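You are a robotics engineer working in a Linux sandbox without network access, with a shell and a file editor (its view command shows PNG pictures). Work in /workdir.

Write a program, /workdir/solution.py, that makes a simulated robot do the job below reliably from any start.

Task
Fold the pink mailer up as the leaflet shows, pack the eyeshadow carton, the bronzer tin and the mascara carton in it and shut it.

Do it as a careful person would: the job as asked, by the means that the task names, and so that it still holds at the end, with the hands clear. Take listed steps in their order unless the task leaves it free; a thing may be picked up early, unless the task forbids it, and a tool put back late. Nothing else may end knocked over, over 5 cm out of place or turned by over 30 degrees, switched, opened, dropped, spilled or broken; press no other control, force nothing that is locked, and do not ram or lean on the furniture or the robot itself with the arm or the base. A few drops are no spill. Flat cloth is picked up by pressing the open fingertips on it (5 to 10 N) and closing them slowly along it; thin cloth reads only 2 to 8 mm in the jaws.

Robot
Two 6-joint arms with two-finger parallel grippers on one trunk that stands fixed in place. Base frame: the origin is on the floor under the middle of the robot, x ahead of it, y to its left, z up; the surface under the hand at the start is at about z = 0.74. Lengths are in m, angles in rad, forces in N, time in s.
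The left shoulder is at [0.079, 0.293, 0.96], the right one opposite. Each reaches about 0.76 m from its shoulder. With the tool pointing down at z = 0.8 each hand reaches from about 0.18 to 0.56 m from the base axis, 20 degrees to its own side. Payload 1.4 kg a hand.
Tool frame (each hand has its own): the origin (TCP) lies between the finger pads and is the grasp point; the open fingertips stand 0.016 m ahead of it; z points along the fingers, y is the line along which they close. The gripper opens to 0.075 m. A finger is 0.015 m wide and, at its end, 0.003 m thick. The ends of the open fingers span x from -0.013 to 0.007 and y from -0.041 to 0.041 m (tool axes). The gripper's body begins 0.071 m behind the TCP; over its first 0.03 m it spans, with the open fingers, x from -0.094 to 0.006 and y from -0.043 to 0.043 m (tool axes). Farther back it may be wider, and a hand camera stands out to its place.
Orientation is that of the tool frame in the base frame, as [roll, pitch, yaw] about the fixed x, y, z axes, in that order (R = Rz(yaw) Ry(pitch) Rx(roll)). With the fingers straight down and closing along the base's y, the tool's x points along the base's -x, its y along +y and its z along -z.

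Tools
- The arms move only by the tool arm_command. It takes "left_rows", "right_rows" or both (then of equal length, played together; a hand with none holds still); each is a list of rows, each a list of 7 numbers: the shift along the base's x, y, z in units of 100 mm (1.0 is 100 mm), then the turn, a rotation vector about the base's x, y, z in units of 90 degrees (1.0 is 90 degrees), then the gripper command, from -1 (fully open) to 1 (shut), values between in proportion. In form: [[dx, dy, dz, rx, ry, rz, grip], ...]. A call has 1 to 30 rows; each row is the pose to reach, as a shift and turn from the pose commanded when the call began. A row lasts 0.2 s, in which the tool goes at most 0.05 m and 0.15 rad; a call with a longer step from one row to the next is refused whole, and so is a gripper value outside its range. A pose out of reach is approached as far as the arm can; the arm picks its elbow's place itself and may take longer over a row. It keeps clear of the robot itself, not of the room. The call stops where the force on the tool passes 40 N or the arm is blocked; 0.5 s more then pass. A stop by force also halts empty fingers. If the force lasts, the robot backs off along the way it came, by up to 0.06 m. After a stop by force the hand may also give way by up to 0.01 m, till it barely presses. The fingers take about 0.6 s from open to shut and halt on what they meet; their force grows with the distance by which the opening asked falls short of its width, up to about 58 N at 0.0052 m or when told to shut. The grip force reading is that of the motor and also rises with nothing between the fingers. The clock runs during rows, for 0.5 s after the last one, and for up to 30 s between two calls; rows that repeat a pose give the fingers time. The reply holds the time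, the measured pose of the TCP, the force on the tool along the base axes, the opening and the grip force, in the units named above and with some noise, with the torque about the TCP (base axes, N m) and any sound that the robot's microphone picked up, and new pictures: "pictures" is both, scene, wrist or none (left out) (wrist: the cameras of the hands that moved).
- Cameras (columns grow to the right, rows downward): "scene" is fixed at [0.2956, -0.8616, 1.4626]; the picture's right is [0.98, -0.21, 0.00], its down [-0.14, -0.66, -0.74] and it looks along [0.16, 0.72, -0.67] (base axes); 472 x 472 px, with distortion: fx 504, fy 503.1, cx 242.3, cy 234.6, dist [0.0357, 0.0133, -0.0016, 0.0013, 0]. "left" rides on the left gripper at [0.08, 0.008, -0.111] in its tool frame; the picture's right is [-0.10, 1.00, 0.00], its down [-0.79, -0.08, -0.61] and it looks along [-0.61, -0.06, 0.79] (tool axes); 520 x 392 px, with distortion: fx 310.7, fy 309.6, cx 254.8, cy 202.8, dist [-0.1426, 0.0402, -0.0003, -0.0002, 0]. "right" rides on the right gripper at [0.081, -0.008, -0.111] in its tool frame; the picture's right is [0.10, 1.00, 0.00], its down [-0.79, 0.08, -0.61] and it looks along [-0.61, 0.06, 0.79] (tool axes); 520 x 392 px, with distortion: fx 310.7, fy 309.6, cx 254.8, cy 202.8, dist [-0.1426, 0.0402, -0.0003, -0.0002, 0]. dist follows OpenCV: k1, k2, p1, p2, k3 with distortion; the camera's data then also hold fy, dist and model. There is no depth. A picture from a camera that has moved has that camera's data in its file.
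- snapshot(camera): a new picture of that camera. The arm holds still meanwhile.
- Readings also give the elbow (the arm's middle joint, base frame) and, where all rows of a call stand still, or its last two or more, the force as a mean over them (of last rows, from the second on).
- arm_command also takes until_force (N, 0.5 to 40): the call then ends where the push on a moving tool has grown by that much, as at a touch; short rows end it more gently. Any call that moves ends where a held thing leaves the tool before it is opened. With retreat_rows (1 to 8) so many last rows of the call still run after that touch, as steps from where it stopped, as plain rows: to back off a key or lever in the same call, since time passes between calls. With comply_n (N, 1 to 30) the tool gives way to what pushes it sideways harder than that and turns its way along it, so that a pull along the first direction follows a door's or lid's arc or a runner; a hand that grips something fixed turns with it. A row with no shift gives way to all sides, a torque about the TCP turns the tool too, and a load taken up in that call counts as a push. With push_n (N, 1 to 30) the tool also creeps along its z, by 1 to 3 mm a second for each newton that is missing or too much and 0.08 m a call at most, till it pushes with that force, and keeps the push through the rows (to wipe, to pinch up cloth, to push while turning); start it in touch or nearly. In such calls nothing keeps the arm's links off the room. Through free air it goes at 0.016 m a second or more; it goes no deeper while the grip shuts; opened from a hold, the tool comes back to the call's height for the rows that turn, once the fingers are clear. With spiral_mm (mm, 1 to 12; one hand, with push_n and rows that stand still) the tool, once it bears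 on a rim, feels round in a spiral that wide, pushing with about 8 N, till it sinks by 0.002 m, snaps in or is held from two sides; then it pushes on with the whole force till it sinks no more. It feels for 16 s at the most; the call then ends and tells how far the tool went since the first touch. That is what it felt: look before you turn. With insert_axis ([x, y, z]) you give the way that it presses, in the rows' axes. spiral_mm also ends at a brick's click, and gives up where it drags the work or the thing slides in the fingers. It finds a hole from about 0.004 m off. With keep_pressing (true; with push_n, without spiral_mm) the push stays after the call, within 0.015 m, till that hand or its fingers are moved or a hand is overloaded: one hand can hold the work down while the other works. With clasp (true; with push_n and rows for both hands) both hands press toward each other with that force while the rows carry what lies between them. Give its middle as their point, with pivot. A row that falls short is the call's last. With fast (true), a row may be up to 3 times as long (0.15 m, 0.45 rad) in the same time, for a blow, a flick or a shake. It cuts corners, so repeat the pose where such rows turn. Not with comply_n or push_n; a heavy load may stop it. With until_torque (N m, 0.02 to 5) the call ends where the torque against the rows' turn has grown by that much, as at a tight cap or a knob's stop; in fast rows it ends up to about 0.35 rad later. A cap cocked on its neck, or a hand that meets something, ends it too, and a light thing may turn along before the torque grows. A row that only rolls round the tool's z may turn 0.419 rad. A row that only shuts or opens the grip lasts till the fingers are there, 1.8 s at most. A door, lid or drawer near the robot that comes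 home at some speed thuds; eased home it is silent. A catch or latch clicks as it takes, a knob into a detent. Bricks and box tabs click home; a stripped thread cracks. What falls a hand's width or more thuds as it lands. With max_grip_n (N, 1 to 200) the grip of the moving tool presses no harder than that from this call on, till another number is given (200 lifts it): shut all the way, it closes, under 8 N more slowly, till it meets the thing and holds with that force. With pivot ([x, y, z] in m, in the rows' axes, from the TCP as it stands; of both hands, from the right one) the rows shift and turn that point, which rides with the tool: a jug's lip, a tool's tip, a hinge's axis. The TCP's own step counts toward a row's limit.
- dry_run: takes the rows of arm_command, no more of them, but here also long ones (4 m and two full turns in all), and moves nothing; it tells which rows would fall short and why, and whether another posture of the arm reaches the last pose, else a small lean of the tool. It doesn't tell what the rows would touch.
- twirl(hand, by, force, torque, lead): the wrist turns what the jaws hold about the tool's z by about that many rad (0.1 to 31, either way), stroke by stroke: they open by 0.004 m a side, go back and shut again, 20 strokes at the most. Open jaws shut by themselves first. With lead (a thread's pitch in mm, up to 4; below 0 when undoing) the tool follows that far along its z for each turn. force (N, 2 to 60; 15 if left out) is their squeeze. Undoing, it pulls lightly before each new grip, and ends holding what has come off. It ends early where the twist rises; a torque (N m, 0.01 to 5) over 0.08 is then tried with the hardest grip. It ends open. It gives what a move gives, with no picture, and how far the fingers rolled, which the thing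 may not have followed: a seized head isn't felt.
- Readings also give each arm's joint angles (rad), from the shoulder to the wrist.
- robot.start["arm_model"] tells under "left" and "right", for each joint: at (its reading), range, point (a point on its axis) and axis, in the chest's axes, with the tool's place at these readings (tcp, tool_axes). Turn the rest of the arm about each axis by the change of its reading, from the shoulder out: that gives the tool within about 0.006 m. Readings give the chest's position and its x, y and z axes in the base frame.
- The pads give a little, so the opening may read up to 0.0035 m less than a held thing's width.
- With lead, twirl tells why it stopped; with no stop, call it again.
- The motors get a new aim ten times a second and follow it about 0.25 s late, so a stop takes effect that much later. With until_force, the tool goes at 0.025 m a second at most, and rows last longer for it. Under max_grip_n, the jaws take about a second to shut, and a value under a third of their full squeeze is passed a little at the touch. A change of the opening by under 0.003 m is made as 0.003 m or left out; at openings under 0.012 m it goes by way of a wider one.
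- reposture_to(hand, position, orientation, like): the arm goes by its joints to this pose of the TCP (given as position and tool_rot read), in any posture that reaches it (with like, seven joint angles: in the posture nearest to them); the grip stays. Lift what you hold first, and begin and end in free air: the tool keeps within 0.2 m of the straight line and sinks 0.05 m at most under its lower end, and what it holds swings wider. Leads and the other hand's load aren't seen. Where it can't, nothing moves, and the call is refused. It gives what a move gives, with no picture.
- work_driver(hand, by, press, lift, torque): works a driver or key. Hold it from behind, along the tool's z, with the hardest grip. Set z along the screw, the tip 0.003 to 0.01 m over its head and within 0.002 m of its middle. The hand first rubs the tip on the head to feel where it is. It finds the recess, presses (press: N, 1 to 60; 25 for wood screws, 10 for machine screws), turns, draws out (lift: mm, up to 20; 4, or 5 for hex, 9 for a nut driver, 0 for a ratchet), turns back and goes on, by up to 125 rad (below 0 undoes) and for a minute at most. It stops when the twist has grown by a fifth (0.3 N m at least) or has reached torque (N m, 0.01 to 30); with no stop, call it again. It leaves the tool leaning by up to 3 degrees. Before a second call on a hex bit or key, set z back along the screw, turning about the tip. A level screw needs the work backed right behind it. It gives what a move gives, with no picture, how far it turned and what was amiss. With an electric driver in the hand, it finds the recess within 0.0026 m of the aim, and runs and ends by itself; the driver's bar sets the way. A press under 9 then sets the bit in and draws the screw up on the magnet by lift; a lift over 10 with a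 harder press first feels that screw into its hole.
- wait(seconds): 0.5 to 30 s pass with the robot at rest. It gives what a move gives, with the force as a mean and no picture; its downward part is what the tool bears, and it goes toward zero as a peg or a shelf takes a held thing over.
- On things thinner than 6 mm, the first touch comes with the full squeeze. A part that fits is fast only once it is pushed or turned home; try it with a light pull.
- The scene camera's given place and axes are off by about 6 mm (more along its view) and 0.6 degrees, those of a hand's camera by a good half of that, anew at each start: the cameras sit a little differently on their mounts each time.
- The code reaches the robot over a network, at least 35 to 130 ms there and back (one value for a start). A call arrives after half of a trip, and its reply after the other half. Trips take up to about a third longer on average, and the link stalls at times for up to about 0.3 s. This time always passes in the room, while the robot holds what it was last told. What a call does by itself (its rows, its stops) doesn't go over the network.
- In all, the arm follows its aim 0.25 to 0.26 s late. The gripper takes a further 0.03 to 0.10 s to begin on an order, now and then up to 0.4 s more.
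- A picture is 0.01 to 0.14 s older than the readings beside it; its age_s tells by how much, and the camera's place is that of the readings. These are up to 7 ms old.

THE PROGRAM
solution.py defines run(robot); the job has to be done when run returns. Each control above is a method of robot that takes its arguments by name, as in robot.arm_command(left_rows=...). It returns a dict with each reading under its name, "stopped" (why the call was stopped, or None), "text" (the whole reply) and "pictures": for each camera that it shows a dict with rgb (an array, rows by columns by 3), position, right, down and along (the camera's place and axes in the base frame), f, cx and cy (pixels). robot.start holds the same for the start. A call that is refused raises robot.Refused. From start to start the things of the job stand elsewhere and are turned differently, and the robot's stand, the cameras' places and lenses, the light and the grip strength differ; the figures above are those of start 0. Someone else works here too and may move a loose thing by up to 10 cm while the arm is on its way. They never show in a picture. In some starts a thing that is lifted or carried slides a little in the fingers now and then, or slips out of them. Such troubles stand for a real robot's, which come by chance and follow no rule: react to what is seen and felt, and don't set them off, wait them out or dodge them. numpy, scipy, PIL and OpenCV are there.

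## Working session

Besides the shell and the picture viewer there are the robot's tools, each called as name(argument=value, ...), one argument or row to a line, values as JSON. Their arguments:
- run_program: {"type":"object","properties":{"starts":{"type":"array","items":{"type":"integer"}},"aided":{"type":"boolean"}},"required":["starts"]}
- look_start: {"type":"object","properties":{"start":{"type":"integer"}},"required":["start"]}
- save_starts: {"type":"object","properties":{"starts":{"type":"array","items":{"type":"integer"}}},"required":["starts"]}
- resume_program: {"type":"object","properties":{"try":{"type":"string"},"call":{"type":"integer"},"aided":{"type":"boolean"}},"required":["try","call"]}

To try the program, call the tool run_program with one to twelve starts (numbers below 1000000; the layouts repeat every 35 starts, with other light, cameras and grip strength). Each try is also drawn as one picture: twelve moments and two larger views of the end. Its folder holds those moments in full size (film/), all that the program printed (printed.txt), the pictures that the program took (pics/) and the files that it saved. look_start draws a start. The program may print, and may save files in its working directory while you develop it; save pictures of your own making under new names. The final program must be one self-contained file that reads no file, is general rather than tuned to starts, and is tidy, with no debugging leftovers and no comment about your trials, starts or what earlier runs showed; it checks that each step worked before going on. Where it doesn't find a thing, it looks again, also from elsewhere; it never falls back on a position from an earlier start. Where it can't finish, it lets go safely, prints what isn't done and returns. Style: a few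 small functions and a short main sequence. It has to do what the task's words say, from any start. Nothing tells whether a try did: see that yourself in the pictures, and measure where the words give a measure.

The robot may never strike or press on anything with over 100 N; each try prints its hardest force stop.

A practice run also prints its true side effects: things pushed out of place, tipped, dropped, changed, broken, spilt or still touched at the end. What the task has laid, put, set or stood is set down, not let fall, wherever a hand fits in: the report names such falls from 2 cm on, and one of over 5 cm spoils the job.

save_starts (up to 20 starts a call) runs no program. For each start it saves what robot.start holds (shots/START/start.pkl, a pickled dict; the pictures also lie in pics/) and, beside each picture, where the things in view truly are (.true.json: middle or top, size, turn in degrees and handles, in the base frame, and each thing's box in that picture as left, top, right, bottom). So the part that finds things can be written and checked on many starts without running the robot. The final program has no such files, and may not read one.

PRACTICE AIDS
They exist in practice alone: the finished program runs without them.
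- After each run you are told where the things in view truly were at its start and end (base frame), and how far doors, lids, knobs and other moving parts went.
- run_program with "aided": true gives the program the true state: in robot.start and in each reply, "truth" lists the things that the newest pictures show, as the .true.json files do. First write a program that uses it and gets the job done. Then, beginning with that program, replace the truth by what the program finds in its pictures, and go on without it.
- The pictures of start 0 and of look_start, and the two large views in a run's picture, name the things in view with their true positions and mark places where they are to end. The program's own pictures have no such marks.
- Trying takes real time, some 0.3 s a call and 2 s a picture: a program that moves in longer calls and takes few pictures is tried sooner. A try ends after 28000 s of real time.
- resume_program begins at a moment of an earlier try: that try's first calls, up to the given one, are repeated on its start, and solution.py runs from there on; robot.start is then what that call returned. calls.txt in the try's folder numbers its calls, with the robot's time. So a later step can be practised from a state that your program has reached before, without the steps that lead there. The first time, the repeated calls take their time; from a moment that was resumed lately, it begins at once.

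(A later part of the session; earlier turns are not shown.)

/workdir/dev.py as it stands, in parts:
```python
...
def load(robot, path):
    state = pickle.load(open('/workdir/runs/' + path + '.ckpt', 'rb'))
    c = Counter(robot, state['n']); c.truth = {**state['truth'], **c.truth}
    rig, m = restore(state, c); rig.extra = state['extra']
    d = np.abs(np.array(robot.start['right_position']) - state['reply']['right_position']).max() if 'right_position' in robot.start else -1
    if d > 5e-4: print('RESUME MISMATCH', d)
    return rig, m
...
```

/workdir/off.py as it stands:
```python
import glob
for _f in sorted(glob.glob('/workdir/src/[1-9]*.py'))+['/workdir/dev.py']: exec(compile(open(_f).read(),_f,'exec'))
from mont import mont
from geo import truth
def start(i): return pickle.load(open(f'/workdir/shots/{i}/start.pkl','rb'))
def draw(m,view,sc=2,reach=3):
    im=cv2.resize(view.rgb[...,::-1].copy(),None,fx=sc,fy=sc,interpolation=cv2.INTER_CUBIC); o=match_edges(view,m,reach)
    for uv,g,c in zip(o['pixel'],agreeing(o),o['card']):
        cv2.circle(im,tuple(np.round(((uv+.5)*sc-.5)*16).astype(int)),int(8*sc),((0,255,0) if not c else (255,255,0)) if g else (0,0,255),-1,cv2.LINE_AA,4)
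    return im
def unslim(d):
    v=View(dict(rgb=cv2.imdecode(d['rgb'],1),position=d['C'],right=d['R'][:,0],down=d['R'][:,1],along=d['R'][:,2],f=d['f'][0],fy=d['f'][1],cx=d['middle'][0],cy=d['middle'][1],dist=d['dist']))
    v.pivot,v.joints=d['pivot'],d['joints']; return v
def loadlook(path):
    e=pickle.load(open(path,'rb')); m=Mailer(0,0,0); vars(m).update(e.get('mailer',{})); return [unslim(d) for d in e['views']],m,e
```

```bash
cd /workdir; cat src/50_fold.py
```

```text
# ------------------------------------------------------------------------------ handling the mailer

HOME = (0.378, 0, -90)  # where both hands reach round the mailer best: x, y and its turn
WIDE = (0.428, 0, -90)  # where a hand that leans over a side wall stays clear of the robot


def sided(arm, azimuth, tilt, camera):
    """`aimed` in the mailer's frame (0 is u, 90 is v), as written for the right arm, for this arm."""
    return aimed(90 + arm.side * (azimuth - 90), tilt, 90 + arm.side * (camera - 90))


def place(mailer, uvz, axes, opening=SHUT, push=(0, 0, 0)):
    """A goal that is given in the mailer's frame."""
    return Goal(mailer.world(uvz), mailer.R @ axes, opening, mailer.R @ push)


def behind(mailer, folds, name, spot, axes, force=0, gap=0):
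    """The goal of a fingertip that pushes on a panel's outer face while the creases are folded so."""
    R, t = (each[NAMES.index(name)] for each in mailer.folded(folds).frames())
    return Goal(t + R @ np.r_[spot, -3 - gap] / 1000, mailer.R @ axes, SHUT, force * R[:, 2])


def aside(mailer, goal, shift):
    """The goal, so many mm away along the mailer's axes, and without its push."""
    return Goal(goal.p + mailer.R @ shift / 1000, goal.R, goal.opening)


def push_along(rig, arm, path, hold, **options):
    """One hand goes along its path while the other one holds the mailer against it."""
    braced = [hold._replace(push=hold.push - 0.5 * goal.push * (1, 1, 0)) for goal in path]
    rig.move({arm: path, rig.other(arm): braced}, **options)


def take_hold(rig, arm, mailer, spot, axes, opening=SHUT, force=16):
    """Presses the card down with the fingertips."""
    hold = place(mailer, (*spot, CARD), axes, opening, -force * UP)
    travel(rig, arm, mailer, aside(mailer, hold, -110 * axes[:, 2]), max_grip_n=30)
    rig.move({arm: [aside(mailer, hold, -10 * axes[:, 2]), aside(mailer, hold, (0, 0, 0)), hold]})
    mailer.fold['floor'] = 0
    return hold


def let_go(rig, arm, hold):
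    rig.move({arm: [Goal(*hold[:3]), Goal(hold.p - 0.11 * hold.R[:, 2], hold.R, hold.opening)]})


def drag_way(mailer, spot, foot):
    """The flat blank's poses on its way to the spot, short of the leaflet's foot."""
    start = np.r_[mailer.centre[:2], spot[2] + wrapped(mailer.yaw - spot[2])]
    way = [mailer.laid(*pose) for pose in np.linspace(start, spot, 13)]
    for each in way[1:-1]:
        each.centre[0] -= max(0, each.surface(CORNERS)[:, 0].max() + 0.012 - foot)
    return way


def drag(rig, mailer, spot, foot):
    """Slides the flat blank toward the spot, caged between two fingertips in opposite nooks of its outline."""
    def on_table(arm, p, push=(0, 0, 0)):
        tilt, camera = between(p[0], ((0.2, -32, 260), (0.28, -8, 248), (0.35, 5, 240), (0.6, 28, 235)))
        return Goal(p, aimed(0, tilt, camera * arm.side), SHUT, np.array(push))

    sense = 1 if mailer.yaw < -86 else -1
    way = [each for each in drag_way(mailer, spot, foot) if sense * (each.yaw + 90) < 7]
    paths = {}
    for arm in rig.arms:
        nook = arm.side * np.array([152, 63 * sense, 0])
        points = [mailer.world(nook + 11 * np.sign(nook))] + [each.world(nook) for each in way]
        travel(rig, arm, mailer, raised(on_table(arm, points[0]), 0.05), max_grip_n=30)
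        paths[arm] = [on_table(arm, points[0], -press * UP) for press in (0, 2)]
        paths[arm] += [on_table(arm, b, 2.5 * unit(b - a) - 1.5 * UP) for a, b in zip(points, points[1:])]
        paths[arm] += [on_table(arm, points[-1], push * UP) for push in (0, 1.5)]
    mailer.centre, mailer.R = way[-1].centre, way[-1].R
    rig.move(paths, step=0.008)
    tr(rig, 'dragged ' + ' '.join(where(arm, mailer) for arm in rig.arms))
    rig.move({arm: [raised(path[-1], 0.05)] for arm, path in paths.items()})


def carry(rig, arm, mailer, spot, lift=(0, 0, 6), u=0, lean=0, meanwhile=None):
    """Lifts the mailer by its front wall and sets it down at the spot. Meanwhile the other hand may go a way under it."""
    def goal(opening, back=0, lean=0, lift=(0, 0, 0)):
        angle = mailer.fold['front'] - lean
        p = mailer.folded({'front': angle}).on('front', (u, -102, 0))
        tilt = min(90 - angle - mailer.fold['floor'], np.interp(p[0], (0.28, 0.34), (2, 45)))  # the hand stays off the robot
        axes = mailer.R @ aimed(90, tilt, 90 - 90 * arm.side)
        return Goal(p + (mailer.R @ lift - back * axes[:, 2]) / 1000, axes, opening)

    travel(rig, arm, mailer, goal(0.045, 70), max_grip_n=30)
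    rig.move({arm: [goal(0.045)]})
    rig.move({arm: [goal(SHUT)]}, rest=6)
    tr(rig, f'pinched {arm.width * 1000:.1f} ' + where(arm, mailer))
    if arm.width < 0.001:
        raise Trouble('the front wall is not in the fingers')
    path = [goal(SHUT, 0, lean, (0, 0, min(lift[2], 40)))]
    mailer.centre, mailer.R, mailer.fold['floor'] = np.r_[spot[:2], TABLE], yawed(spot[2]), 0
    rig.move({arm: path + [goal(SHUT, 0, lean, lift)]})
    if meanwhile:
        travel(rig, rig.other(arm), mailer.shifted(lift), meanwhile[0])
        rig.move({rig.other(arm): meanwhile[1:]})
    rig.move({arm: [goal(SHUT, 0, 3, (0, 0, 1)), goal(SHUT, 0, mailer.fold['front'] - 93, (0, 0, -1))]})
    mailer.fold['front'] = 88
    rig.move({arm: [goal(0.045)]}, rest=2)
    rig.move({arm: [goal(0.045, 60)]})


def lies_at(mailer, spot):
    """Whether the mailer is near enough to the spot. With a wall half up it is hard to move, and may lie farther off."""
    slack = 2.5 if 10 < mailer.fold['front'] < 60 or 10 < mailer.fold['back'] < 60 else 1
    return np.linalg.norm(mailer.centre[:2] - spot[:2]) < 0.013 * slack and abs(wrapped(mailer.yaw - spot[2])) < 5 * slack


def persist(rig, mailer, step, done, creases=(), spot=None, foot=1):
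    """Brings the mailer to the spot, and repeats a step there till a look shows that it has worked."""
    troubles = []
    for _ in range(16):
        if done() or len(troubles) > 4:
            break
        try:
            if spot is None or lies_at(mailer, spot):
                step()
            elif mailer.fold['front'] < 60:
                drag(rig, mailer, spot, foot)
            else:
                carry(rig, rig.left, mailer, spot, (0, 0, 15), lean=6)
        except Trouble as trouble:
            troubles.append(trouble)
            tr(rig, f'TROUBLE {trouble}')
            withdraw(rig)
        look(rig, mailer, creases)
    if not done():
        raise Trouble(troubles[-1] if troubles else 'a step has not worked in several tries')


# ------------------------------------------------------------------------------ the front and back walls

def flat_spot(foot):
    """Where the flat blank is worked on: as near to HOME as the leaflet lets it lie."""
    return np.clip(foot - 0.275, 0.35, 0.37), 0, np.interp(foot, (0.645, 0.667, 0.682), (-135, -126, -117))


def crack_front(rig, arm, mailer):
    """Starts the front wall's crease: one fingertip holds the floor down while the other one lifts the wall's edge."""
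    heel = np.array([22 * arm.side, 16.5 - 70.7 * cos(mailer.fold['front']), CARD])

    def goal(lean, up=0, press=0, width=None, short=0):
        axes = turn([-np.radians(lean), 0, 0]) @ sided(arm, 0, 0, 0)
        across = (width or 75) / 2 * np.array([0, -cos(lean), sin(lean)])
        goal = place(mailer, heel + across + (0, -short, up), axes, SHUT if width else OPEN, -press * UP)
        return goal._replace(at=-axes.T @ across / 1000)

    travel(rig, arm, mailer, goal(-6, 80, short=7), max_grip_n=11)
    rig.move({arm: [goal(-6, 15, short=7), goal(-6, 5, 2, short=7)]}, step=0.01)
    for short in range(-3, -18, -3):  # till the outer fingertip, which drags on the table, is at the edge
        rig.move({arm: [goal(-6, 5, 2, short=short)]}, step=0.005)
        if mailer.local(arm.pose()[0])[1] > heel[1] - 34.5:
            break
    rig.move({arm: [goal(-2.5, 0, 4, short=short), goal(-2.5, 0, 20, short=-3)]}, step=0.005)
    s = f'down {short} ' + where(arm, mailer)
    rig.move({arm: [goal(-2.5, 0, 20, 75, -3)]}, rest=6)
    width = arm.width * 1000
    s += f' shut {width:.1f} ' + where(arm, mailer)
    rig.move({arm: [goal(lean, 0, 20 - lean / 7, width, -3) for lean in (0, 12, 24, 33)]}, step=0.012)
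    tr(rig, s + f' > w {arm.width * 1000:.1f} ' + where(arm, mailer))
    rig.wait(7)
    rig.move({arm: [goal(17, 0, 14, width), goal(17, 0, 6)]}, rest=2)
    rig.move({arm: [goal(11, 8), goal(0, 70)]})
    mailer.fold['front'] += 15


def fold_front(rig, arm, mailer):
    """Pushes the front wall up and well over, so that it springs back to upright."""
    def goal(angle, force=0):
        v, lean, gap = between(angle, ((20, -120, 6, 25), (75, -108, 25, 0), (150, -108, 15, 0)))
        axes = facing((-0.45 * arm.side, sin(lean), -cos(lean)), (arm.side, 0, 0))
        goal = behind(mailer, {'front': angle}, 'front', (55 * arm.side, v), axes, force, gap)
        goal.p[2] = max(goal.p[2], TABLE + 0.005)
        return goal

    start = mailer.fold['front']
    hold = take_hold(rig, rig.other(arm), mailer, (-50 * arm.side, 30), sided(arm, 0, 22, -115), force=21)
    travel(rig, arm, mailer, aside(mailer, goal(start), (0, -10, 90)), max_grip_n=30)
    rig.move({arm: [aside(mailer, goal(start), (0, -10, 0)), goal(start)]})
    path = [goal(max(angle, start))._replace(push=mailer.R @ (0, 4, up)) for angle, up in ((0, 2.5), (38, 3), (52, 2))]
    push_along(rig, arm, path + [goal(angle, 3.5) for angle in (70, 90, 110, 130)] + [goal(140, 4), goal(152, 12)], hold)
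    tr(rig, 'front ' + where(arm, mailer))
    rig.wait(10)
    path = [goal(angle) for angle in (130, 110, 90, 72)]
    push_along(rig, arm, path + [aside(mailer, path[-1], (0, -10, 90))], hold)
    mailer.fold.update({'front': 88, 'left front ear': -28, 'right front ear': -28})
    let_go(rig, rig.other(arm), hold)


def raise_front(rig, mailer, foot):
    def step():
        if mailer.fold['front'] < 23:
            crack_front(rig, rig.right, mailer)
        else:
            fold_front(rig, rig.left, mailer)

    persist(rig, mailer, step, lambda: mailer.fold['front'] > 68, ['front', 'left front ear', 'right front ear'], flat_spot(foot), foot)


def on_flap(mailer, angle, force=0):
    axes = aimed(*between(angle, ((95, 178, 59, 268), (130, 225, 38, 310))))
    return behind(mailer, {'back': angle, 'lid': 7 * force}, 'flap', (62, 254), axes, force)


def hold_left_side(rig, mailer):
    return take_hold(rig, rig.left, mailer, (-210, 0), aimed(0, 0, -90), 0.055)


def get_under_flap(rig, mailer, spot):
    """The left hand raises the blank's far end, so that the right one gets a fingertip under it."""
    left, right = rig.arms
    if mailer.fold['back'] < 10:
        first = on_flap(mailer.laid(*spot).folded({'floor': 0}), 1.5)
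        under = [aside(mailer.laid(*spot), first, shift) for shift in ((60, 0, 70), (50, 0, 0), (0, 0, 0))]
        carry(rig, left, mailer, spot, (0, 16, 125), meanwhile=under)
        look(rig, mailer, arms=[left])
    else:
        hold = hold_left_side(rig, mailer)
        first = on_flap(mailer, mailer.fold['back'] - 7)
        travel(rig, right, mailer, aside(mailer, first, (70, 0, 20)), max_grip_n=30)
        rig.move({right: [first, on_flap(mailer, mailer.fold['back'])]})
        let_go(rig, left, hold)


def start_back(rig, mailer):
    """Starts the back wall's crease while the left hand holds the floor down. The right one stays under the flap."""
    hold = take_hold(rig, rig.left, mailer, (-5, -16), aimed(49, 23, 246))
    path = [on_flap(mailer, angle, 1.4) for angle in (10, 25, 40, 55, 68, 80) if angle > mailer.fold['back']]
    push_along(rig, rig.right, path + [on_flap(mailer, angle) for angle in (60, 40)], hold)
    mailer.fold['back'] = 40
    let_go(rig, rig.left, hold)


def fold_back(rig, mailer):
    """Swings the lid over the floor, and presses the back wall down so far that it springs back to upright."""
    def on_wall(angle, force=0, v=113):
        axes = aimed(*between(angle, ((85, 216, 66, 296), (110, 233, 45, 297), (132, 243, 32, 297))))
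        return behind(mailer, {'back': angle}, 'back', (62, v), axes)._replace(push=mailer.R @ (0, -0.27 * force, -force))

    left, right = rig.arms
    hold = hold_left_side(rig, mailer)
    push_along(rig, right, [on_flap(mailer, angle, 1.1) for angle in (50, 70, 90, 105, 120, 132) if angle > mailer.fold['back']], hold)
    rig.move({right: [on_wall(136, 1.5, 190), on_wall(135, 2.5, 135), on_wall(135, 4)]})
    rig.move({right: [on_wall(140, 9), on_wall(148, 15)]}, step=0.005)
    tr(rig, 'pressed ' + where(right, mailer))
    rig.wait(10)
    path = [on_wall(135, 2)] + [on_wall(angle) for angle in (120, 105, 90, 78)]
    rig.move({right: path + [place(mailer, (175, 78, 60), aimed(195, 60, 285))]})
    mailer.fold.update({'back': 88, 'left back ear': -12, 'right back ear': -12})
    let_go(rig, left, hold)


def raise_back(rig, mailer, foot):
    def step():
        get_under_flap(rig, mailer, spot)
        if mailer.fold['back'] < 35:
            start_back(rig, mailer)
        fold_back(rig, mailer)

    spot = np.clip(foot - 0.312, 0.335, 0.37), 0, np.interp(foot, (0.63, 0.65), (-125, -117))
    mailer.loose |= {'floor', 'back', 'lid'}
    persist(rig, mailer, step, lambda: mailer.fold['back'] > 70, ['back', 'left back ear', 'right back ear'], spot)
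    mailer.loose.remove('floor')
    mailer.fold['floor'] = 0
```

```bash
cd /workdir; cat src/32_track.py src/55_sides.py
```

```text
# ------------------------------------------------------------------------------ following the mailer

COARSE = np.array([[100.0, 0, 100], [0, 100, 76], [0, 0, 1]])  # a small camera without distortion


def votes_of(view):
    """A small picture that is 1 on card, -1 on other things and 0 where a hand or a shadow hides what is there."""
    votes = (2 * view.card - 1).astype(np.float32) * (view.light > view.dark)
    where = cv2.initUndistortRectifyMap(view.K, view.dist, None, COARSE, (200, 152), cv2.CV_32FC1)
    return cv2.remap(cv2.blur(votes, (3, 3)), *where, cv2.INTER_LINEAR)


def unexplained(mailer, views, votes):
    """How many pixels of the small pictures speak against the mailer's silhouette."""
    corners, wrong = mailer.surface(CORNERS), 0
    for view, vote in zip(views, votes):
        seen = (corners - view.C) @ view.R @ COARSE.T
        pixels = np.round(16 * seen[:, :2] / np.maximum(seen[:, 2:], 0.03)).astype(np.int32)
        shape = np.zeros(vote.shape, np.uint8)
        for outline in np.split(pixels, np.flatnonzero(np.diff(CORNERS[:, 0])) + 1):
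            cv2.fillPoly(shape, [outline], 1, shift=4)
        wrong += np.maximum(vote, 0).sum() - vote[shape > 0].sum()
    return wrong


def slid_to_fit(mailer, cost):
    """The mailer, slid and turned on the table till the cost is least."""
    pose, least = np.r_[mailer.centre[:2], mailer.yaw], cost(mailer)
    for size in (24, 10, 4, 2):
        for _ in range(12):
            steps = size * np.array([(x, y, t) for x in (-1, 0, 1) for y in (-1, 0, 1) for t in (-1, 0, 1)]) * (0.001, 0.001, 0.35)
            costs = [cost(mailer.laid(*(pose + step))) for step in steps]
            if min(costs) >= least - 3:
                break
            pose, least = pose + steps[np.argmin(costs)], min(costs)
    return mailer.laid(*pose)


def edge_support(mailer, views):
    """How well the pictures bear out the mailer's edges. One that ought to be plain to see and isn't counts against it."""
    support = 0
    for view in views:
        edges = match_edges(view, mailer, 4)
        plain = (view.light[tuple(edges['pixel'].astype(int).T[::-1])] > view.dark) * np.where(edges['card'], 0.3, 1)
        support += (edges['weight'] * np.exp(-(edges['offset'] / 2) ** 2) - 0.2 * plain).sum()
    return support


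def sought(mailer, expected, cost):
    """The mailer with each crease that is expected at some angle at the one, out of its whole range, that costs least."""
    for name in expected:
        trials = [mailer.folded({name: angle}) for angle in np.arange(-40, 125, 4)]
        if name == 'back' and 'floor' in mailer.loose:
            trials = [each.folded({'floor': 0}) for each in trials] + [mailer.folded({name: tip, 'floor': tip}) for tip in range(4, 60, 4)]
        mailer = min(trials, key=lambda each: cost(each) + 0.1 * abs(each.fold[name] - expected[name]))
    return mailer


def track(mailer, views, creases=()):
    """Brings the mailer into line with the views. The creases named are sought over their whole range."""
    votes, expected = [votes_of(view) for view in views], {name: mailer.fold[name] for name in creases}

    def cost(trial, lenses=views):
        return unexplained(trial, lenses, votes)

    def refined(trial):
        lenses = [copy.copy(view) for view in views]
        fit(trial, lenses, (0.01, 0.05), {name: 6 if name in creases else 3 for name in trial.loose}, reaches=(10, 7, 5, 3, 3))
        return trial, lenses

    def sought_again(trial, lenses):
        return sought(trial, expected, lambda each: cost(each, lenses) - 3 * edge_support(each, lenses))

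    mailer.loose.update(creases)
    starts = [sought(mailer, expected, cost)] + [mailer.folded({'back': tip, 'floor': tip}) for tip in (0, 15, 30) if 'floor' in mailer.loose]
    rough = slid_to_fit(sought(min((slid_to_fit(start, cost) for start in starts), key=cost), expected, cost), cost)
    found = [refined(sought_again(*refined(trial))) for trial in (rough, copy.deepcopy(mailer))]
    best = max(found, key=lambda each: edge_support(*each) - cost(*each) / 12)[0]
    mailer.centre, mailer.R, mailer.fold = best.centre, best.R, best.fold


# ------------------------------------------------------------------------------ the ears and the side walls

# how the fingers are aimed while an ear stands at an angle
EAR_AIMS = {'back': ((0, 180, 61, 278), (45, 190, 59, 281), (95, 150, 53, 239), (142, 106, 44, 250)),
            'front': ((10, 95, 35, 195), (45, 150, 40, 225), (95, 158, 51, 232), (142, 170, 55, 242))}


def hold_side(rig, arm, mailer):
    """The other hand holds the flat side wall down."""
    return take_hold(rig, rig.other(arm), mailer, (-212 * arm.side, -3), sided(arm, 0, 8, 180), 0.048)


def fold_ear(rig, arm, mailer, wall):
    name = f'{arm.name} {wall} ear'

    def goal(angle, force=0, gap=0):
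        spot = 135 * arm.side, np.interp(angle, (0, 60), (65, 71)) * (1 if wall == 'back' else -1)
        return behind(mailer, {name: angle}, name, spot, sided(arm, *between(angle, EAR_AIMS[wall])), force, gap)

    hold = hold_side(rig, arm, mailer)
    first = goal(min(mailer.fold[name], 60), 0, 16)
    travel(rig, arm, mailer, aside(mailer, first, (45 * arm.side, 0, 40) if wall == 'back' else (10 * arm.side, -25, 80)), max_grip_n=30)
    push_along(rig, arm, [first] + [goal(angle, 1.6) for angle in np.linspace(mailer.fold[name], 150, 9)], hold)
    tr(rig, name + ' ' + where(arm, mailer))
    rig.wait(8)
    path = [goal(angle) for angle in (125, 105, 85, 70)]
    push_along(rig, arm, path + [aside(mailer, path[-1], (60 * arm.side, 0, 60))], hold)
    mailer.fold.update({name: 90, wall: min(mailer.fold[wall], 76)})
    let_go(rig, rig.other(arm), hold)


def set_upright(rig, arm, mailer):
    """Pushes the back wall in again, which leans out after its ears have been pressed against it."""
    def goal(angle, force=0, gap=0):
        return behind(mailer, {'back': angle}, 'lid', (70 * arm.side, 185), sided(arm, 180, 66, 257), force, gap)

    hold = hold_side(rig, arm, mailer)
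    first = goal(mailer.fold['back'] - 4, 0, 17)
    clear = aside(mailer, first, (90 * arm.side, 0, 20))
    travel(rig, arm, mailer, clear, max_grip_n=30)
    push_along(rig, arm, [first, goal(85, 0.4), goal(91, 0.8)], hold, rest=3)
    push_along(rig, arm, [goal(84), goal(80, 0, 12), clear], hold)
    mailer.fold['back'] = 88
    let_go(rig, rig.other(arm), hold)


def turn_ears_in(rig, mailer):
    for wall, spot in (('front', WIDE), ('back', HOME)):
        for arm in rig.arms:
            name = f'{arm.name} {wall} ear'
            persist(rig, mailer, lambda: fold_ear(rig, arm, mailer, wall), lambda: mailer.fold[name] > 78, [wall, name], spot)
    persist(rig, mailer, lambda: set_upright(rig, rig.left, mailer), lambda: mailer.fold['back'] > 82, ['back'], HOME)


def under_side(arm, mailer, angle, force=0, u=217):
    axes = leaned(sided(arm, 180, 59, 270), np.interp(angle, (10, 70), (0, 28)))
    return behind(mailer, {arm.name + ' outer wall': angle}, arm.name + ' outer wall', (u * arm.side, 0), axes, force)


def hold_floor(rig, arm, mailer):
    """The other hand holds the floor down, out of this one's way."""
    return take_hold(rig, rig.other(arm), mailer, (-54 * arm.side, -18), sided(arm, 11, 19, 182))


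def start_side(rig, arm, mailer):
    """Bends a side wall up from the table, while the other hand first lifts the mailer and then holds it down."""
    holder, s, target = rig.other(arm), arm.side, mailer.laid(*WIDE)
    under = [aside(target, under_side(arm, target, 4), (s * u, 0, z)) for u, z in ((60, 60), (55, 0), (0, 0))]
    carry(rig, holder, mailer, WIDE, (0, 0, 38), 25 * s, 18, under)
    look(rig, mailer, arms=[holder])
    hold = hold_floor(rig, arm, mailer)
    path = [under_side(arm, mailer, angle, 1) for angle in (10, 25, 45)] + [under_side(arm, mailer, angle) for angle in (30, 12)]
    push_along(rig, arm, path + [aside(mailer, path[-1], (50 * s, 0, 10))], hold)
    mailer.fold[arm.name + ' outer wall'] = 20
    let_go(rig, holder, hold)


def raise_sides(rig, mailer):
    for arm in (rig.right, rig.left):
        name = arm.name + ' outer wall'
        mailer.loose.add(name)
        persist(rig, mailer, lambda: start_side(rig, arm, mailer), lambda: mailer.fold[name] > 10, [name])


# as the inner wall rolls over: u and z of the inner fingertip and of the outer one, then v and the hand's lean
ROLL = ((81, 118, 119, 53, 0, 28), (60, 105, 103, 44, 0, 28), (48, 83, 102, 48, 0, 28), (49, 58, 102, 44, 0, 28),
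        (62, 37, 102, 37, 0, 28), (70, 26, 103, 26, 5, 32), (70, 17, 104, 17, 16, 35))


def astride(arm, mailer, u0, z0, u1, z1, v, lean):
    axes = leaned(sided(arm, 180, np.degrees(np.arctan2(z0 - z1, u1 - u0)), 270), lean)
    return place(mailer, (arm.side * (u0 + u1) / 2, v, (z0 + z1) / 2), axes, min(OPEN, np.hypot(u1 - u0, z1 - z0) / 1000))


def pinch_flat(rig, arm, pinch):
    """Shuts the fingers on the double wall no harder than it takes to bring its halves together. Returns that force."""
    for grip in (7, 9, 11, 14, 18, 24, 32, 45):
        rig.move({arm: [pinch._replace(opening=SHUT)]}, rest=8, max_grip_n=grip)
        if arm.width < 0.0097:
            break
    return grip


def press_home(rig, arm, mailer):
    """Presses the flat double wall down till its tabs click into the floor, and seats it with the palm of the open hand."""
    clicks, pinch = rig.clicks, astride(arm, mailer, 85, 17, 103, 17, 16, 35)
    press = aside(mailer, pinch, (0, 0, -7))._replace(push=-31 * UP, at=np.array([0, 0, -0.084]))
    for attempt in range(8):
        grip = pinch_flat(rig, arm, pinch)
        s = f'G{grip} ' + tab(rig, arm)
        if grip <= 14 + 3 * attempt and rig.clicks == clicks:
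            with contextlib.suppress(Stopped):
                rig.move({arm: [press._replace(opening=SHUT)]}, rest=10)
            s += ' | ' + tab(rig, arm)
            rig.move({arm: [press._replace(opening=SHUT, push=np.zeros(3))]}, rest=1)
        rig.move({arm: [aside(mailer, pinch, (-3 * arm.side, 0, 3))]}, rest=2)
        if rig.clicks > clicks:
            with contextlib.suppress(Stopped):
                rig.move({arm: [pinch, press]}, rest=4)
            tr(rig, s + f' | seated {tab(rig, arm)} ' + where(arm, mailer))
            rig.move({arm: [pinch]})
            return
        tr(rig, s + f' | {tab(rig, arm)} ' + where(arm, mailer))
    raise Trouble(f'the tabs of the {arm.name} wall do not lock')


def lock_side(rig, arm, mailer, creases):
    """Stands the outer wall up, rolls the inner one over the ears and locks it."""
    hold = hold_floor(rig, arm, mailer)
    first = under_side(arm, mailer, max(4, mailer.fold[creases[0]] - 8))
    travel(rig, arm, mailer, aside(mailer, first, (55 * arm.side, 0, 25)))
    path = [aside(mailer, first, (45 * arm.side, 0, 0)), first] + [under_side(arm, mailer, angle, 1) for angle in (30, 50, 70, 82)]
    push_along(rig, arm, path + [under_side(arm, mailer, 89, 1.3, 184)], hold)
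    rig.move({arm: [astride(arm, mailer, *ROLL[0])]}, rest=3, max_grip_n=15)
    rig.move({arm: [astride(arm, mailer, *knot) for knot in ROLL[1:]]}, step=0.008)
    tr(rig, f'rolled w{arm.width * 1000:.1f} ' + where(arm, mailer))
    mailer.fold.update(dict.fromkeys(creases + [arm.name + ' front ear', arm.name + ' back ear'], 90))
    press_home(rig, arm, mailer)
    rig.move({arm: [astride(arm, mailer, 76, 24, 112, 24, 12, 35), astride(arm, mailer, 76, 100, 112, 100, -30, 28)]})
    let_go(rig, rig.other(arm), hold)


def lock_sides(rig, mailer):
    for arm in rig.arms:
        creases = [f'{arm.name} {name}' for name in ('outer wall', 'wall top', 'inner wall')]
        persist(rig, mailer, lambda: lock_side(rig, arm, mailer, creases), lambda: mailer.fold[creases[0]] > 82, creases[:1], WIDE)
        mailer.fold.update({name: 90 for name in NAMES if name.startswith(arm.name) and 'wing' not in name})
        mailer.loose = {name for name in mailer.loose if not name.startswith(arm.name)}
```

```bash
cd /workdir; cat ev.py; cat sv.py; cat src/35_travel.py; python3 - <<'E'
import pickle,glob
for f in sorted(glob.glob('runs/075_start9/look0[23]*.pkl')):
    d=pickle.load(open(f,'rb')); m=d['mailer']; T=d['truth']
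    print(f[-12:], d['creases'], {k:round(float(v)) for k,v in m['fold'].items() if k in('back','lid','front')}, {k:(round(T[k]['now']),T[k]['n']) for k in ('back wall','lid') if k in T})
E
```

```text
# tracker errors on logged looks: python3 ev.py 'runs/070*/look*' ...
import sys; exec(open('/workdir/off.py').read())
from multiprocessing import Pool
cv2.setNumThreads(1)
def one(f):
    vs,m,e=loadlook(f); m0=copy.deepcopy(m)
    if not e.get('frame'): return None
    t=time.time(); track(m,vs,e['creases']); t=time.time()-t; T=e['truth']; out=[]; p=T['pink mailer']
    d=(m.centre[:2]+e['frame'][0]-p['centre'][:2])*1000; y=wrapped(m.yaw-p['yaw'])
    if np.abs(d).max()>6.5 or abs(y)>2.5: out.append('pos %.0f,%.0f,%.1f'%(*d,y))
    for n in m.loose-{'floor'}:
        q=T.get(tname(n))
        if q and e['n']-q['n']<3 and abs(m.fold[n]-q['now'])>(5 if n in e['creases'] else 9): out.append(f"{'*' if n in e['creases'] else ''}{short(tname(n))}:{m0.fold[n]:.0f}>{m.fold[n]:.0f}/{q['now']:.0f}")
    return f[5:-4].replace('_start','_').replace('look0',''),t,' '.join(out)
fs=[f for g in sys.argv[1:] for f in sorted(glob.glob(g))]
with Pool(2) as P: R=[r for r in P.map(one,fs,4) if r]
for r in R:
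    if r[2]: print(r[0],r[2])
print(len(R),'looks, mean time',np.mean([r[1] for r in R]).round(2))
# montage of logged views: python3 sv.py run glob [cols scale]
import sys; exec(open('/workdir/off.py').read())
fs=[f for g in sys.argv[2].split(',') for f in sorted(glob.glob(f'runs/{sys.argv[1]}/{g}.pkl'))]; ims=[]; labs=[]
for f in fs:
    vs,m,e=loadlook(f)
    if 'creases' in e: track(m,vs,e['creases']); print(f[-8:-4],'%.0f,%.0f,%.1f'%(*m.centre[:2]*1000,m.yaw),errors_of(m,e['truth'],e['n'],e['frame']),{short(k):round(m.fold[k]) for k in m.loose})
    for v in vs:
        ims.append(draw(m,v,1) if 'creases' in e else v.rgb[...,::-1]); labs.append(f.split('/')[-1][:-4]+' '+str(e.get('item',''))[:4]+(' %.1f'%(e['best'][0]*1000) if 'best' in e else ''))
mont(ims,'tmp/a.png',int(sys.argv[3]) if len(sys.argv)>3 else 3,float(sys.argv[4]) if len(sys.argv)>4 else .8,labs)


# ------------------------------------------------------------------------------ ways through free air

# balls that cover a finger and the rest of the hand: x, y, z from the fingertips and the radius, in mm
FINGER = np.array([(0, 1, -4, 6), (-5, 3, -17, 11), (-13, 5, -33, 17), (-10, 8, -56, 18), (-35, 8, -58, 19),
                   (-14, 10, -80, 22), (-42, 10, -80, 22), (-70, 10, -82, 22)]) / 1000
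PALM = np.array([(x, y, -102, 26) for x in (-14, -45, -76) for y in (-26, 26)]
                + [(-45, 0, -140, 36), (-45, 0, -185, 36), (35, 0, -135, 22), (82, 0, -132, 36)]) / 1000
PLATFORM = (0.14, 0.915)  # the front and the top of what the arms stand on


def hand_balls(p, R, opening, load=0):
    """The middles and radii of balls that cover a hand and what it holds."""
    finger = FINGER + (0, opening / 2, 0, 0)
    hand = np.vstack([finger, finger * (1, -1, 1, 1), PALM, (0, 0, -0.01, load)])
    return p + hand[:, :3] @ R.T, hand[:, 3]


def balls(arm, q, opening):
    """The same for the hand and the forearm at these joint angles."""
    p, R, joints, _ = arm.true_chain(q, arm.error)
    at, radii = hand_balls(p, R, arm.width if arm.load else opening, arm.load)
    links = np.vstack([np.linspace(joints[2], joints[3], 7), joints[4]])
    return np.vstack([at, links]), np.r_[radii, np.full(len(links), 0.04)]


def off_fixtures(rig, at):
    """How far points are from the platform and from the heap of cloth, which clings to a hand."""
    x, _, z = at.T
    return np.minimum(np.hypot(np.maximum(x - PLATFORM[0], 0), np.maximum(z - PLATFORM[1], 0)) - 0.02,
                      np.hypot(rig.cloth.query(at[:, :2])[0], np.maximum(z - TABLE - 0.1, 0)) - 0.015)


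def room_for(rig, arm, mailer):
    """A function that tells how far each of the arm's balls is from the nearest thing, at given joint angles."""
    other = rig.other(arm)
    there, sizes = balls(other, other.aim, other.opening)
    card = cKDTree(mailer.surface())

    def room(q):
        at, radii = balls(arm, q, arm.opening)
        x, _, z = at.T
        gaps = [card.query(at)[0], (np.linalg.norm(at[:, None] - there, axis=2) - sizes).min(1) - 0.02,
                off_fixtures(rig, at), z - TABLE - 0.02, np.maximum(0.7 - x, z - 1.1)]
        return np.min(gaps, axis=0) - radii

    return room


DETOUR = np.array([0.7, 0.6, 0.7, 0.9, 0.9, 1.2])  # how far each joint may stray from the straight way


def free_way(arm, end, room, margin=0.025):
    """Joint angles to pass on the way to `end`, so that the arm stays well off everything."""
    start, random = arm.aim, np.random.default_rng(0)
    at_start, at_end = room(start), room(end)

    def cost(via):
        knots = [start, *via, end]
        way = np.vstack([np.linspace(a, b, 2 + int(np.abs((b - a) * (2, 2, 2, 1, 1, 0.6)).max() / 0.14)) for a, b in zip(knots, knots[1:])])
        gone = np.r_[0, np.cumsum(np.linalg.norm(np.diff(way, axis=0), axis=1))][:, None]
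        needed = np.minimum(np.minimum(at_start + 0.02 * gone, at_end + 0.02 * (gone[-1] - gone)) - 0.002, margin)
        lack = np.maximum(needed - [room(q) for q in way], 0)
        return lack.max() + lack.max(1).mean(), gone[-1, 0]

    via = straight = np.linspace(start, end, 4)[1:3]
    low, high = np.maximum(straight - DETOUR, arm.range[:, 0] + 0.08), np.minimum(straight + DETOUR, arm.range[:, 1] - 0.08)
    low[:, 1] = np.maximum(low[:, 1], -0.5)  # the upper arm stays off the trunk
    lack, length = cost(via)
    for attempt in range(600):
        if lack < 0.002 + attempt * 2e-5:
            break
        nudge = random.normal(size=(random.integers(1, 3), 6)) * random.choice([0.08, 0.2, 0.45]) * (random.random(6) < 0.6)
        trial = np.clip(via + nudge, low, high)
        new = cost(trial)
        if new[0] + 0.002 * new[1] < lack + 0.002 * length:
            via, (lack, length) = trial, new
    else:
        raise Trouble(f'the {arm.name} arm finds no free way')
    for joint in np.tile(np.eye(6), (2, 1)) if attempt else ():
        shorter = via + 0.5 * joint * (straight - via)
        via = shorter if cost(shorter)[0] < max(lack, 0.002) else via
    return [*via, end]


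def travel(rig, arm, mailer, goal, **options):
    """Takes the hand to the goal by the arm's joints, round the mailer and the other arm."""
    goal = Goal(*goal)
    seeds = [arm.aim] + [np.r_[0.5 * arm.side, 0.6, 1.4, 0.8, 1.57, roll] for roll in (0, -1.5, 1.5)]
    end, miss = min((arm.solve(goal.p, goal.R, seed) for seed in seeds),
                    key=lambda found: found[1] + 1e-4 * np.abs(found[0] - arm.aim).sum())
    if miss > 0.012:
        raise Trouble(f"a pose is out of the {arm.name} arm's reach")
    arm.opening = goal.opening
    way = free_way(arm, end, room_for(rig, arm, mailer))
    while rig.follow([{arm: (arm.aim_at(q, goal.push), goal.opening)} for q in way], **options) is not None:
        way = free_way(arm, end, room_for(rig, arm, mailer))


def mirrored(arm, place, azimuth, tilt, camera):
    """The goal of an open hand that is written for the right arm, in the base frame, for this arm."""
    return Goal(np.multiply(place, (1, arm.side, 1)), aimed(arm.side * azimuth, tilt, arm.side * camera), OPEN)


LOOKOUT = ((0.30, -0.28, 0.93), 61, 27, 222)


def park(rig, mailer, *arms):
    """Takes the hands to where they see the whole mailer and are out of each other's way."""
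    for arm in arms or rig.arms:
        goal = mirrored(arm, *LOOKOUT)
        for attempt in range(3):
            if np.linalg.norm(arm.pose()[0] - goal.p) > 0.01:
                try:
                    travel(rig, arm, mailer, goal, rest=1)
                    break
                except Trouble:
                    if attempt == 2:
                        raise
                    back_off(rig, arm)


def look(rig, mailer, creases=(), arms=()):
    """Finds out how the mailer lies now, and how it is folded."""
    park(rig, mailer, *arms)
    views = [rig.view(arm) for arm in arms or rig.arms]
    log_look(rig, mailer, views, creases)
    track(mailer, views, creases)
    report(rig, mailer)


def back_off(rig, arm):
    """Loosens the hand's hold and draws it back along its fingers."""
    p, R = arm.pose()
    opening = min(OPEN, arm.width + 0.02) if arm.width > arm.opening + 0.001 else arm.opening
    for back in (0, 0.03, 0.06, 0.09):
        arm.aim, arm.push, arm.load = arm.q, np.zeros(3), 0
        with contextlib.suppress(Trouble):
            rig.move({arm: [Goal(p + back * (0.3 * UP - R[:, 2]), R, opening)]}, rest=1)


def withdraw(rig):
    """Takes the hands out of whatever they were doing, the one that holds the mailer down last."""
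    for arm in sorted(rig.arms, key=lambda arm: -arm.push[2]):
        back_off(rig, arm)
look0208.pkl ['back', 'left back ear'] {'front': 87, 'back': 76, 'lid': 0} {'back wall': (71, 202), 'lid': (0, 205)}
look0219.pkl ['back', 'right back ear'] {'front': 85, 'back': 72, 'lid': -1} {'back wall': (55, 216), 'lid': (0, 216)}
look0230.pkl ['back', 'right back ear'] {'front': 82, 'back': 55, 'lid': 0} {'back wall': (56, 227), 'lid': (0, 227)}
look0240.pkl ['back'] {'front': 82, 'back': 88, 'lid': 0} {'back wall': (92, 234), 'lid': (1, 237)}
look0250.pkl ['back'] {'front': 82, 'back': 88, 'lid': 0} {'back wall': (92, 244), 'lid': (1, 247)}
look0260.pkl ['back'] {'front': 82, 'back': 88, 'lid': -1} {'back wall': (92, 254), 'lid': (1, 257)}
look0270.pkl ['back'] {'front': 82, 'back': 88, 'lid': -1} {'back wall': (92, 264), 'lid': (1, 267)}
look0280.pkl ['back'] {'front': 82, 'back': 88, 'lid': -1} {'back wall': (92, 274), 'lid': (1, 277)}
look0290.pkl ['back'] {'front': 82, 'back': 88, 'lid': -1} {'back wall': (92, 284), 'lid': (1, 287)}
look0300.pkl ['back'] {'front': 82, 'back': 88, 'lid': -1} {'back wall': (92, 294), 'lid': (1, 297)}
look0310.pkl ['back'] {'front': 82, 'back': 88, 'lid': -1} {'back wall': (92, 304), 'lid': (1, 307)}
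look0320.pkl ['back'] {'front': 82, 'back': 88, 'lid': -1} {'back wall': (92, 314), 'lid': (1, 317)}
look0330.pkl ['back'] {'front': 82, 'back': 88, 'lid': -1} {'back wall': (92, 324), 'lid': (1, 327)}
look0340.pkl ['back'] {'front': 82, 'back': 88, 'lid': -1} {'back wall': (92, 334), 'lid': (1, 337)}
look0350.pkl ['back'] {'front': 82, 'back': 88, 'lid': -1} {'back wall': (92, 344), 'lid': (1, 347)}
look0360.pkl ['back'] {'front': 82, 'back': 88, 'lid': -1} {'back wall': (92, 354), 'lid': (1, 357)}
look0370.pkl ['back'] {'front': 82, 'back': 88, 'lid': -1} {'back wall': (92, 364), 'lid': (1, 367)}
look0380.pkl ['back'] {'front': 82, 'back': 88, 'lid': -1} {'back wall': (92, 374), 'lid': (1, 377)}
look0390.pkl ['back'] {'front': 82, 'back': 88, 'lid': -1} {'back wall': (92, 384), 'lid': (1, 387)}
```

```bash
cd /workdir; python3 sv.py 075_start9 'look0208,look0240,look0390' 2 1.0; sed -n 1,216p src/30_vision.py
```

```text
0208 373,-1,-89.6 err 1,-1,-0.6 LFE:94/83 LBE:101/94 {'RBE': -16, 'RFE': 92, 'front': 85, 'lid': -1, 'LBE': 101, 'back': 72, 'LFE': 94}
0240 372,-0,-89.7 err 1,-0,-0.7 LFE:92/83 {'RBE': 88, 'RFE': 93, 'front': 82, 'lid': 0, 'LBE': 100, 'back': 81, 'LFE': 92}
0390 372,-0,-89.6 err 0,-0,-0.6 LBE:100/94 {'RBE': 89, 'RFE': 95, 'front': 82, 'lid': -1, 'LBE': 100, 'back': 81, 'LFE': 81}


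# ------------------------------------------------------------------------------ seeing

class View:
    """A picture with its camera's place C and axes R."""

    def __init__(self, picture):
        self.rgb, self.C = picture['rgb'], np.array(picture['position'], float)
        self.R = turn(turn_of(np.array([picture['right'], picture['down'], picture['along']]).T))
        self.pivot = self.C
        self.f = np.array([picture['f'], picture.get('fy', picture['f'])])
        self.middle = np.array([picture['cx'], picture['cy']], float)
        self.dist = np.array(picture.get('dist', np.zeros(5)), float)
        image = cv2.GaussianBlur(self.rgb.astype(np.float32), (0, 0), 0.7) + 4
        self.light = image.mean(2)
        self.red, self.yellow = np.log(image[..., 0] / image[..., 1]), np.log(image[..., 1] / image[..., 2])
        self.dark = 62
        pink = np.log(image) @ np.float32([0.45, -1, 0.55])
        self.wood = (self.light > self.dark) & (np.abs(pink + 0.06) < 0.1) & (self.red + self.yellow > 0.2)
        self.pink = pink - self.of_table(pink)
        self.card = (self.pink > 0.15) & (self.pink < 0.55) & (self.light > self.dark)
        self.K = np.array([[self.f[0], 0, self.middle[0]], [0, self.f[1], self.middle[1]], [0, 0, 1]])

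    def of_table(self, image):
        """The value that the image has on the bare table."""
        return np.median(image[self.wood]) if self.wood.any() else image.min()

    def project(self, points):
        X = (np.atleast_2d(points) - self.C) @ self.R
        xy = X[:, :2] / np.maximum(X[:, 2:], 1e-3)
        x, y = xy.T
        r2 = np.minimum(x * x + y * y, 1.8)
        k1, k2, p1, p2, k3 = self.dist
        bent = xy * (1 + k1 * r2 + k2 * r2 ** 2 + k3 * r2 ** 3)[:, None]
        bent += np.c_[2 * p1 * x * y + p2 * (r2 + 2 * x * x), p1 * (r2 + 2 * y * y) + 2 * p2 * x * y]
        return np.where(((r2 == 1.8) | (X[:, 2] < 0.02))[:, None], -1e4, bent * self.f + self.middle)

    def on_plane(self, pixels, z):
        xy = cv2.undistortPointsIter(np.asarray(pixels, float).reshape(-1, 1, 2), self.K, self.dist, None, None, (3, 30, 1e-9))[:, 0]
        rays = np.c_[xy, np.ones(len(xy))] @ self.R.T
        return self.C + rays * (z - self.C[2]) / rays[:, 2:]

    def shows(self, pixels, margin=2):
        return ((pixels > margin) & (pixels < np.array(self.light.shape[::-1]) - 1 - margin)).all(-1)


def sample(image, pixels):
    x, y = np.moveaxis(pixels.astype(np.float32), -1, 0)
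    return cv2.remap(image, x, y, cv2.INTER_LINEAR, borderMode=cv2.BORDER_REPLICATE)


def first_card(frames, eye, points):
    """How far along the ray from the eye through each point (which is at 1) the first card lies."""
    R, t = frames
    start = np.einsum('kji,kj->ki', R, eye - t)[:, None] * 1000
    way = np.einsum('kji,nj->kni', R, points - eye) * 1000
    far = -start[..., 2] / np.where(np.abs(way[..., 2]) < 1e-9, 1e-9, way[..., 2])
    u, v = np.moveaxis(np.clip(np.round(start[..., :2] + far[..., None] * way[..., :2] + (260, 140)), 0, (519, 459)).astype(int), -1, 0)
    return np.where(MASKS[np.arange(len(R))[:, None], v, u] & (far > 0), far, np.inf).min(0)


def edges_in(view, mailer):
    """The mailer's edges that the view should show: panel, point, pixel, way outward, kind, and if card lies behind."""
    frames = R, t = mailer.frames()
    panel, kind = EDGES[:, 0].astype(int), EDGES[:, 5]
    point = np.einsum('nij,nj->ni', R[panel, :, :2], EDGES[:, 1:3] / 1000) + t[panel]
    out, normal = np.einsum('nij,nj->ni', R[panel, :, :2], EDGES[:, 3:5]), R[panel, :, 2]
    distance = np.linalg.norm(view.C - point, axis=1)[:, None]
    eye, along = (view.C - point) / distance, np.cross(normal, out)
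    aside = np.cross(along, eye)
    aside *= (np.sign((aside * out).sum(1)) / np.linalg.norm(aside, axis=1))[:, None]
    into_parent = np.array([-R[NAMES.index(p.parent or 'floor')] @ p.out for p in PANELS.values()])[panel]
    face = (eye * normal).sum(1)
    seen = np.where(kind == CREASE, (into_parent * aside).sum(1) < -0.05, np.abs(face) > 0.12)
    point = point + np.where((kind == CREASE)[:, None], aside, normal * np.sign(face)[:, None]) * CARD / 2000
    pixel = view.project(point)
    outward = (view.project(point + along * 1e-3) - pixel)[:, ::-1] * (1, -1)
    sense = np.sign((outward * (view.project(point + aside * 1e-3) - pixel)).sum(1))
    outward *= (sense / (np.linalg.norm(outward, axis=1) + 1e-9))[:, None]
    gap, near = np.maximum(1.5 * distance / view.f[0], 0.0018), 0.006 / distance[:, 0]
    inside, beyond = first_card(frames, view.C, point - aside * gap), first_card(frames, view.C, point + 2 * aside * gap)
    seen &= view.shows(pixel, 5) & (inside > 1 - near) & (beyond > np.where(kind == SLOT, 1 - near, 1 + near))
    edges = dict(panel=panel, point=point, pixel=pixel, outward=outward, kind=kind, card=np.isfinite(beyond) & (kind != SLOT))
    return {key: value[seen] for key, value in edges.items()}


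def match_edges(view, mailer, reach):
    """Adds to each edge point how many pixels farther out the picture has it, and how surely."""
    edges = edges_in(view, mailer)
    if not len(edges['panel']):
        return dict(edges, offset=np.zeros(0), weight=np.zeros(0))
    steps = np.arange(-reach - 4, reach + 4.01, 0.5)
    pixels = edges['pixel'][:, None] + steps[:, None] * edges['outward'][:, None]
    pink, light = sample(view.pink, pixels), sample(view.light, pixels)
    strength = np.maximum(pink[:, 6:-10] - pink[:, 10:-6], 0) / 0.12
    shading = np.abs(np.log(light[:, 6:-10] / light[:, 10:-6])) / 0.25
    strength = np.maximum(strength, shading * edges['card'][:, None])
    hand = (light[:, 16:] < view.dark) & (edges['kind'] != SLOT)[:, None]
    strength *= (pink[:, 4:-12] > 0.14) & (pink[:, 4:-12] < 0.55) & ~hand & view.shows(pixels[:, 8:-8])
    steps, i = steps[8:-8], np.arange(len(strength))
    best = np.clip((np.minimum(strength, 2) * (1 - 0.4 * np.abs(steps) / reach)).argmax(1), 1, len(steps) - 2)
    for _ in range(3):
        best = np.clip(best + np.sign(strength[i, best + 1] - strength[i, best - 1]).astype(int)
                       * (np.maximum(strength[i, best + 1], strength[i, best - 1]) > strength[i, best]), 1, len(steps) - 2)
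    a, b, c = strength[i, best - 1], strength[i, best], strength[i, best + 1]
    offset = steps[best] + 0.5 * np.clip(0.5 * (a - c) / np.minimum(a - 2 * b + c, -1e-6), -1, 1)
    return dict(edges, offset=offset, weight=np.clip((b - 0.3) / 0.4, 0, 1) * (a > 0) * (c > 0))


def edge_slopes(view, mailer, edges):
    """How the edge points move outward in the picture with the mailer's pose and folds, and with the camera's pose."""
    point, (R, t) = edges['point'], mailer.frames()
    grad = np.stack([((view.project(point + e * 1e-4) - edges['pixel']) * edges['outward']).sum(1) / 1e-4 for e in np.eye(3)], 1)
    axes = np.einsum('kij,kj->ki', R, [p.axis for p in PANELS.values()])
    hinges = np.einsum('kij,kj->ki', R, [p.hinge / 1000 for p in PANELS.values()]) + t
    folds = (np.cross(point[:, None] - hinges, grad[:, None]) * axes).sum(2) * MOVED_BY[edges['panel']]
    return np.c_[grad, np.cross(point - mailer.centre, grad), folds], -np.c_[grad, np.cross(point - view.pivot, grad)]


def fit(mailer, views, slide=(1e-6, 1e-6), folds=None, camera=(0.001, 0.004), reaches=(16, 10, 6, 4, 3, 3)):
    """Moves the mailer, its folds and the cameras, each about as far as given, till the edges lie on the pictures'.

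    Returns the matched edges and the covariance of what was moved."""
    n = 6 + len(NAMES)
    size = np.r_[slide[0], slide[0], 1e-6, 1e-6, 1e-6, slide[1], [np.radians((folds or {}).get(name, 1e-4)) for name in NAMES],
                 np.tile(np.repeat(camera, 3), len(views))]
    gone = np.zeros(len(size))
    for reach in reaches:
        matches, blocks = [match_edges(view, mailer, reach) for view in views], []
        for i, (view, edges) in enumerate(zip(views, matches)):
            blocks.append(np.zeros((len(edges['panel']), len(size))))
            blocks[i][:, :n], blocks[i][:, n + 6 * i:n + 6 * i + 6] = edge_slopes(view, mailer, edges)
        J = np.vstack(blocks) * size
        offset, weight = (np.concatenate([edges[key] for edges in matches]) for key in ('offset', 'weight'))
        step = np.zeros(len(size))
        for share in (1, 0.6, 0.35, 0.25):
            width = max(reach * share, 0.8)
            w = weight / (1 + ((offset - J @ step) / width) ** 2) ** 2 / max(1.5, width) ** 2
            H = J.T @ (J * w[:, None]) + np.eye(len(size))
            step = np.linalg.solve(H, J.T @ (w * offset) - gone)
        gone += step
        step *= size
        mailer.centre, mailer.R = mailer.centre + step[:3], turn(step[3:6]) @ mailer.R
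        for name, change in zip(NAMES, np.degrees(step[6:n])):
            mailer.fold[name] += change
        for view, change in zip(views, step[n:].reshape(-1, 6)):
            spin = turn(change[3:])
            view.C, view.R = view.pivot + spin @ (view.C - view.pivot) + change[:3], spin @ view.R
            view.pivot = view.pivot + change[:3]
    return matches, np.linalg.inv(H) * np.outer(size, size)


def agreeing(edges):
    return (edges['weight'] > 0.3) & (np.abs(edges['offset']) < 1.5)


def from_above(view, image, z=TABLE):
    """The image laid on a level plane, on the grid of GRID; zero where the view doesn't reach."""
    pixels = view.project(np.c_[GRID.reshape(-1, 2), np.full(GRID.size // 2, z)]).reshape(GRID.shape)
    return sample(image.astype(np.float32), pixels) * view.shows(pixels)


CELL = 0.004
GRID = np.stack(np.meshgrid(np.arange(-0.1, 0.95, CELL), np.arange(-0.7, 0.7, CELL)), -1)


def find_blank(views):
    """The flat blank's pose, to a centimetre or two, or None."""
    pink = sum(from_above(view, view.card) for view in views)
    half, best = 85, (0, None)
    for yaw in range(-180, 180, 3):
        shape = np.zeros((2 * half + 1, 2 * half + 1), np.float32)
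        for panel in PANELS.values():
            cv2.fillPoly(shape, [np.round(panel.outline @ yawed(yaw)[:2, :2].T / 1000 / CELL + half).astype(np.int32)], 1)
        score = cv2.matchTemplate(pink, shape, cv2.TM_CCORR) / shape.sum()
        row, column = np.unravel_index(score.argmax(), score.shape)
        if score.max() > best[0]:
            best = (score.max(), Mailer(*GRID[row + half, column + half], yaw))
    return best[1] if best[0] > 0.4 else None


def find_leaflet(views):
    """How far ahead the foot of the leaflet's stand is, which is white where the table is brown."""
    white = lit = 0
    for view in views:
        warmth, bright = view.red + view.yellow, view.light > 0.6 * view.of_table(view.light)
        white = white + from_above(view, bright & (warmth < view.of_table(warmth) - 0.13) & (view.pink < 0.14))
        lit = lit + from_above(view, bright)
    x, y = np.moveaxis(GRID, -1, 0)
    stand = cv2.morphologyEx(((white > 0.6 * lit) & (lit > 0.5) & (x > 0.55) & (np.abs(y + 0.05) < 0.17)).astype(np.uint8),
                             cv2.MORPH_OPEN, np.ones((3, 3), np.uint8))
    return x[stand > 0].min(initial=0.95)


def find_fingertip(view, guess):
    """The pixel of an open finger's end, which stands dark against what lies behind it, or None."""
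    x0, y0 = int(guess[0]) - 30, int(guess[1]) - 30
    window = view.light[y0:y0 + 60, x0:x0 + 60]
    low, high = np.percentile(window, [4, 60])
    count, labels, stats, _ = cv2.connectedComponentsWithStats((window < (low + high) / 2).astype(np.uint8))
    if count < 2 or high < 1.6 * low:
        return None
    finger = 1 + stats[1:, 4].argmax()
    top = stats[finger, 1]
    if not 4 <= top <= 50:
        return None
    left = max(int(np.mean(np.nonzero(labels[top] == finger))) - 10, 0)
    end = window[top - 3:top + 8, left:left + 21]
    behind = np.median(end[:2])
    cover = np.clip((behind - end) / max(behind - np.percentile(end, 5), 1), 0, 1)
    cover[cover < 0.15] = 0
    width, rows = cover.sum(1), np.arange(len(end))
    y = np.interp(3, np.maximum.accumulate(width), rows)
    x = np.interp(y + 1, rows, cover @ np.arange(end.shape[1]) / np.maximum(width, 1e-6))
    return np.array([x0 + left + x, y0 + top - 3 + y])
```

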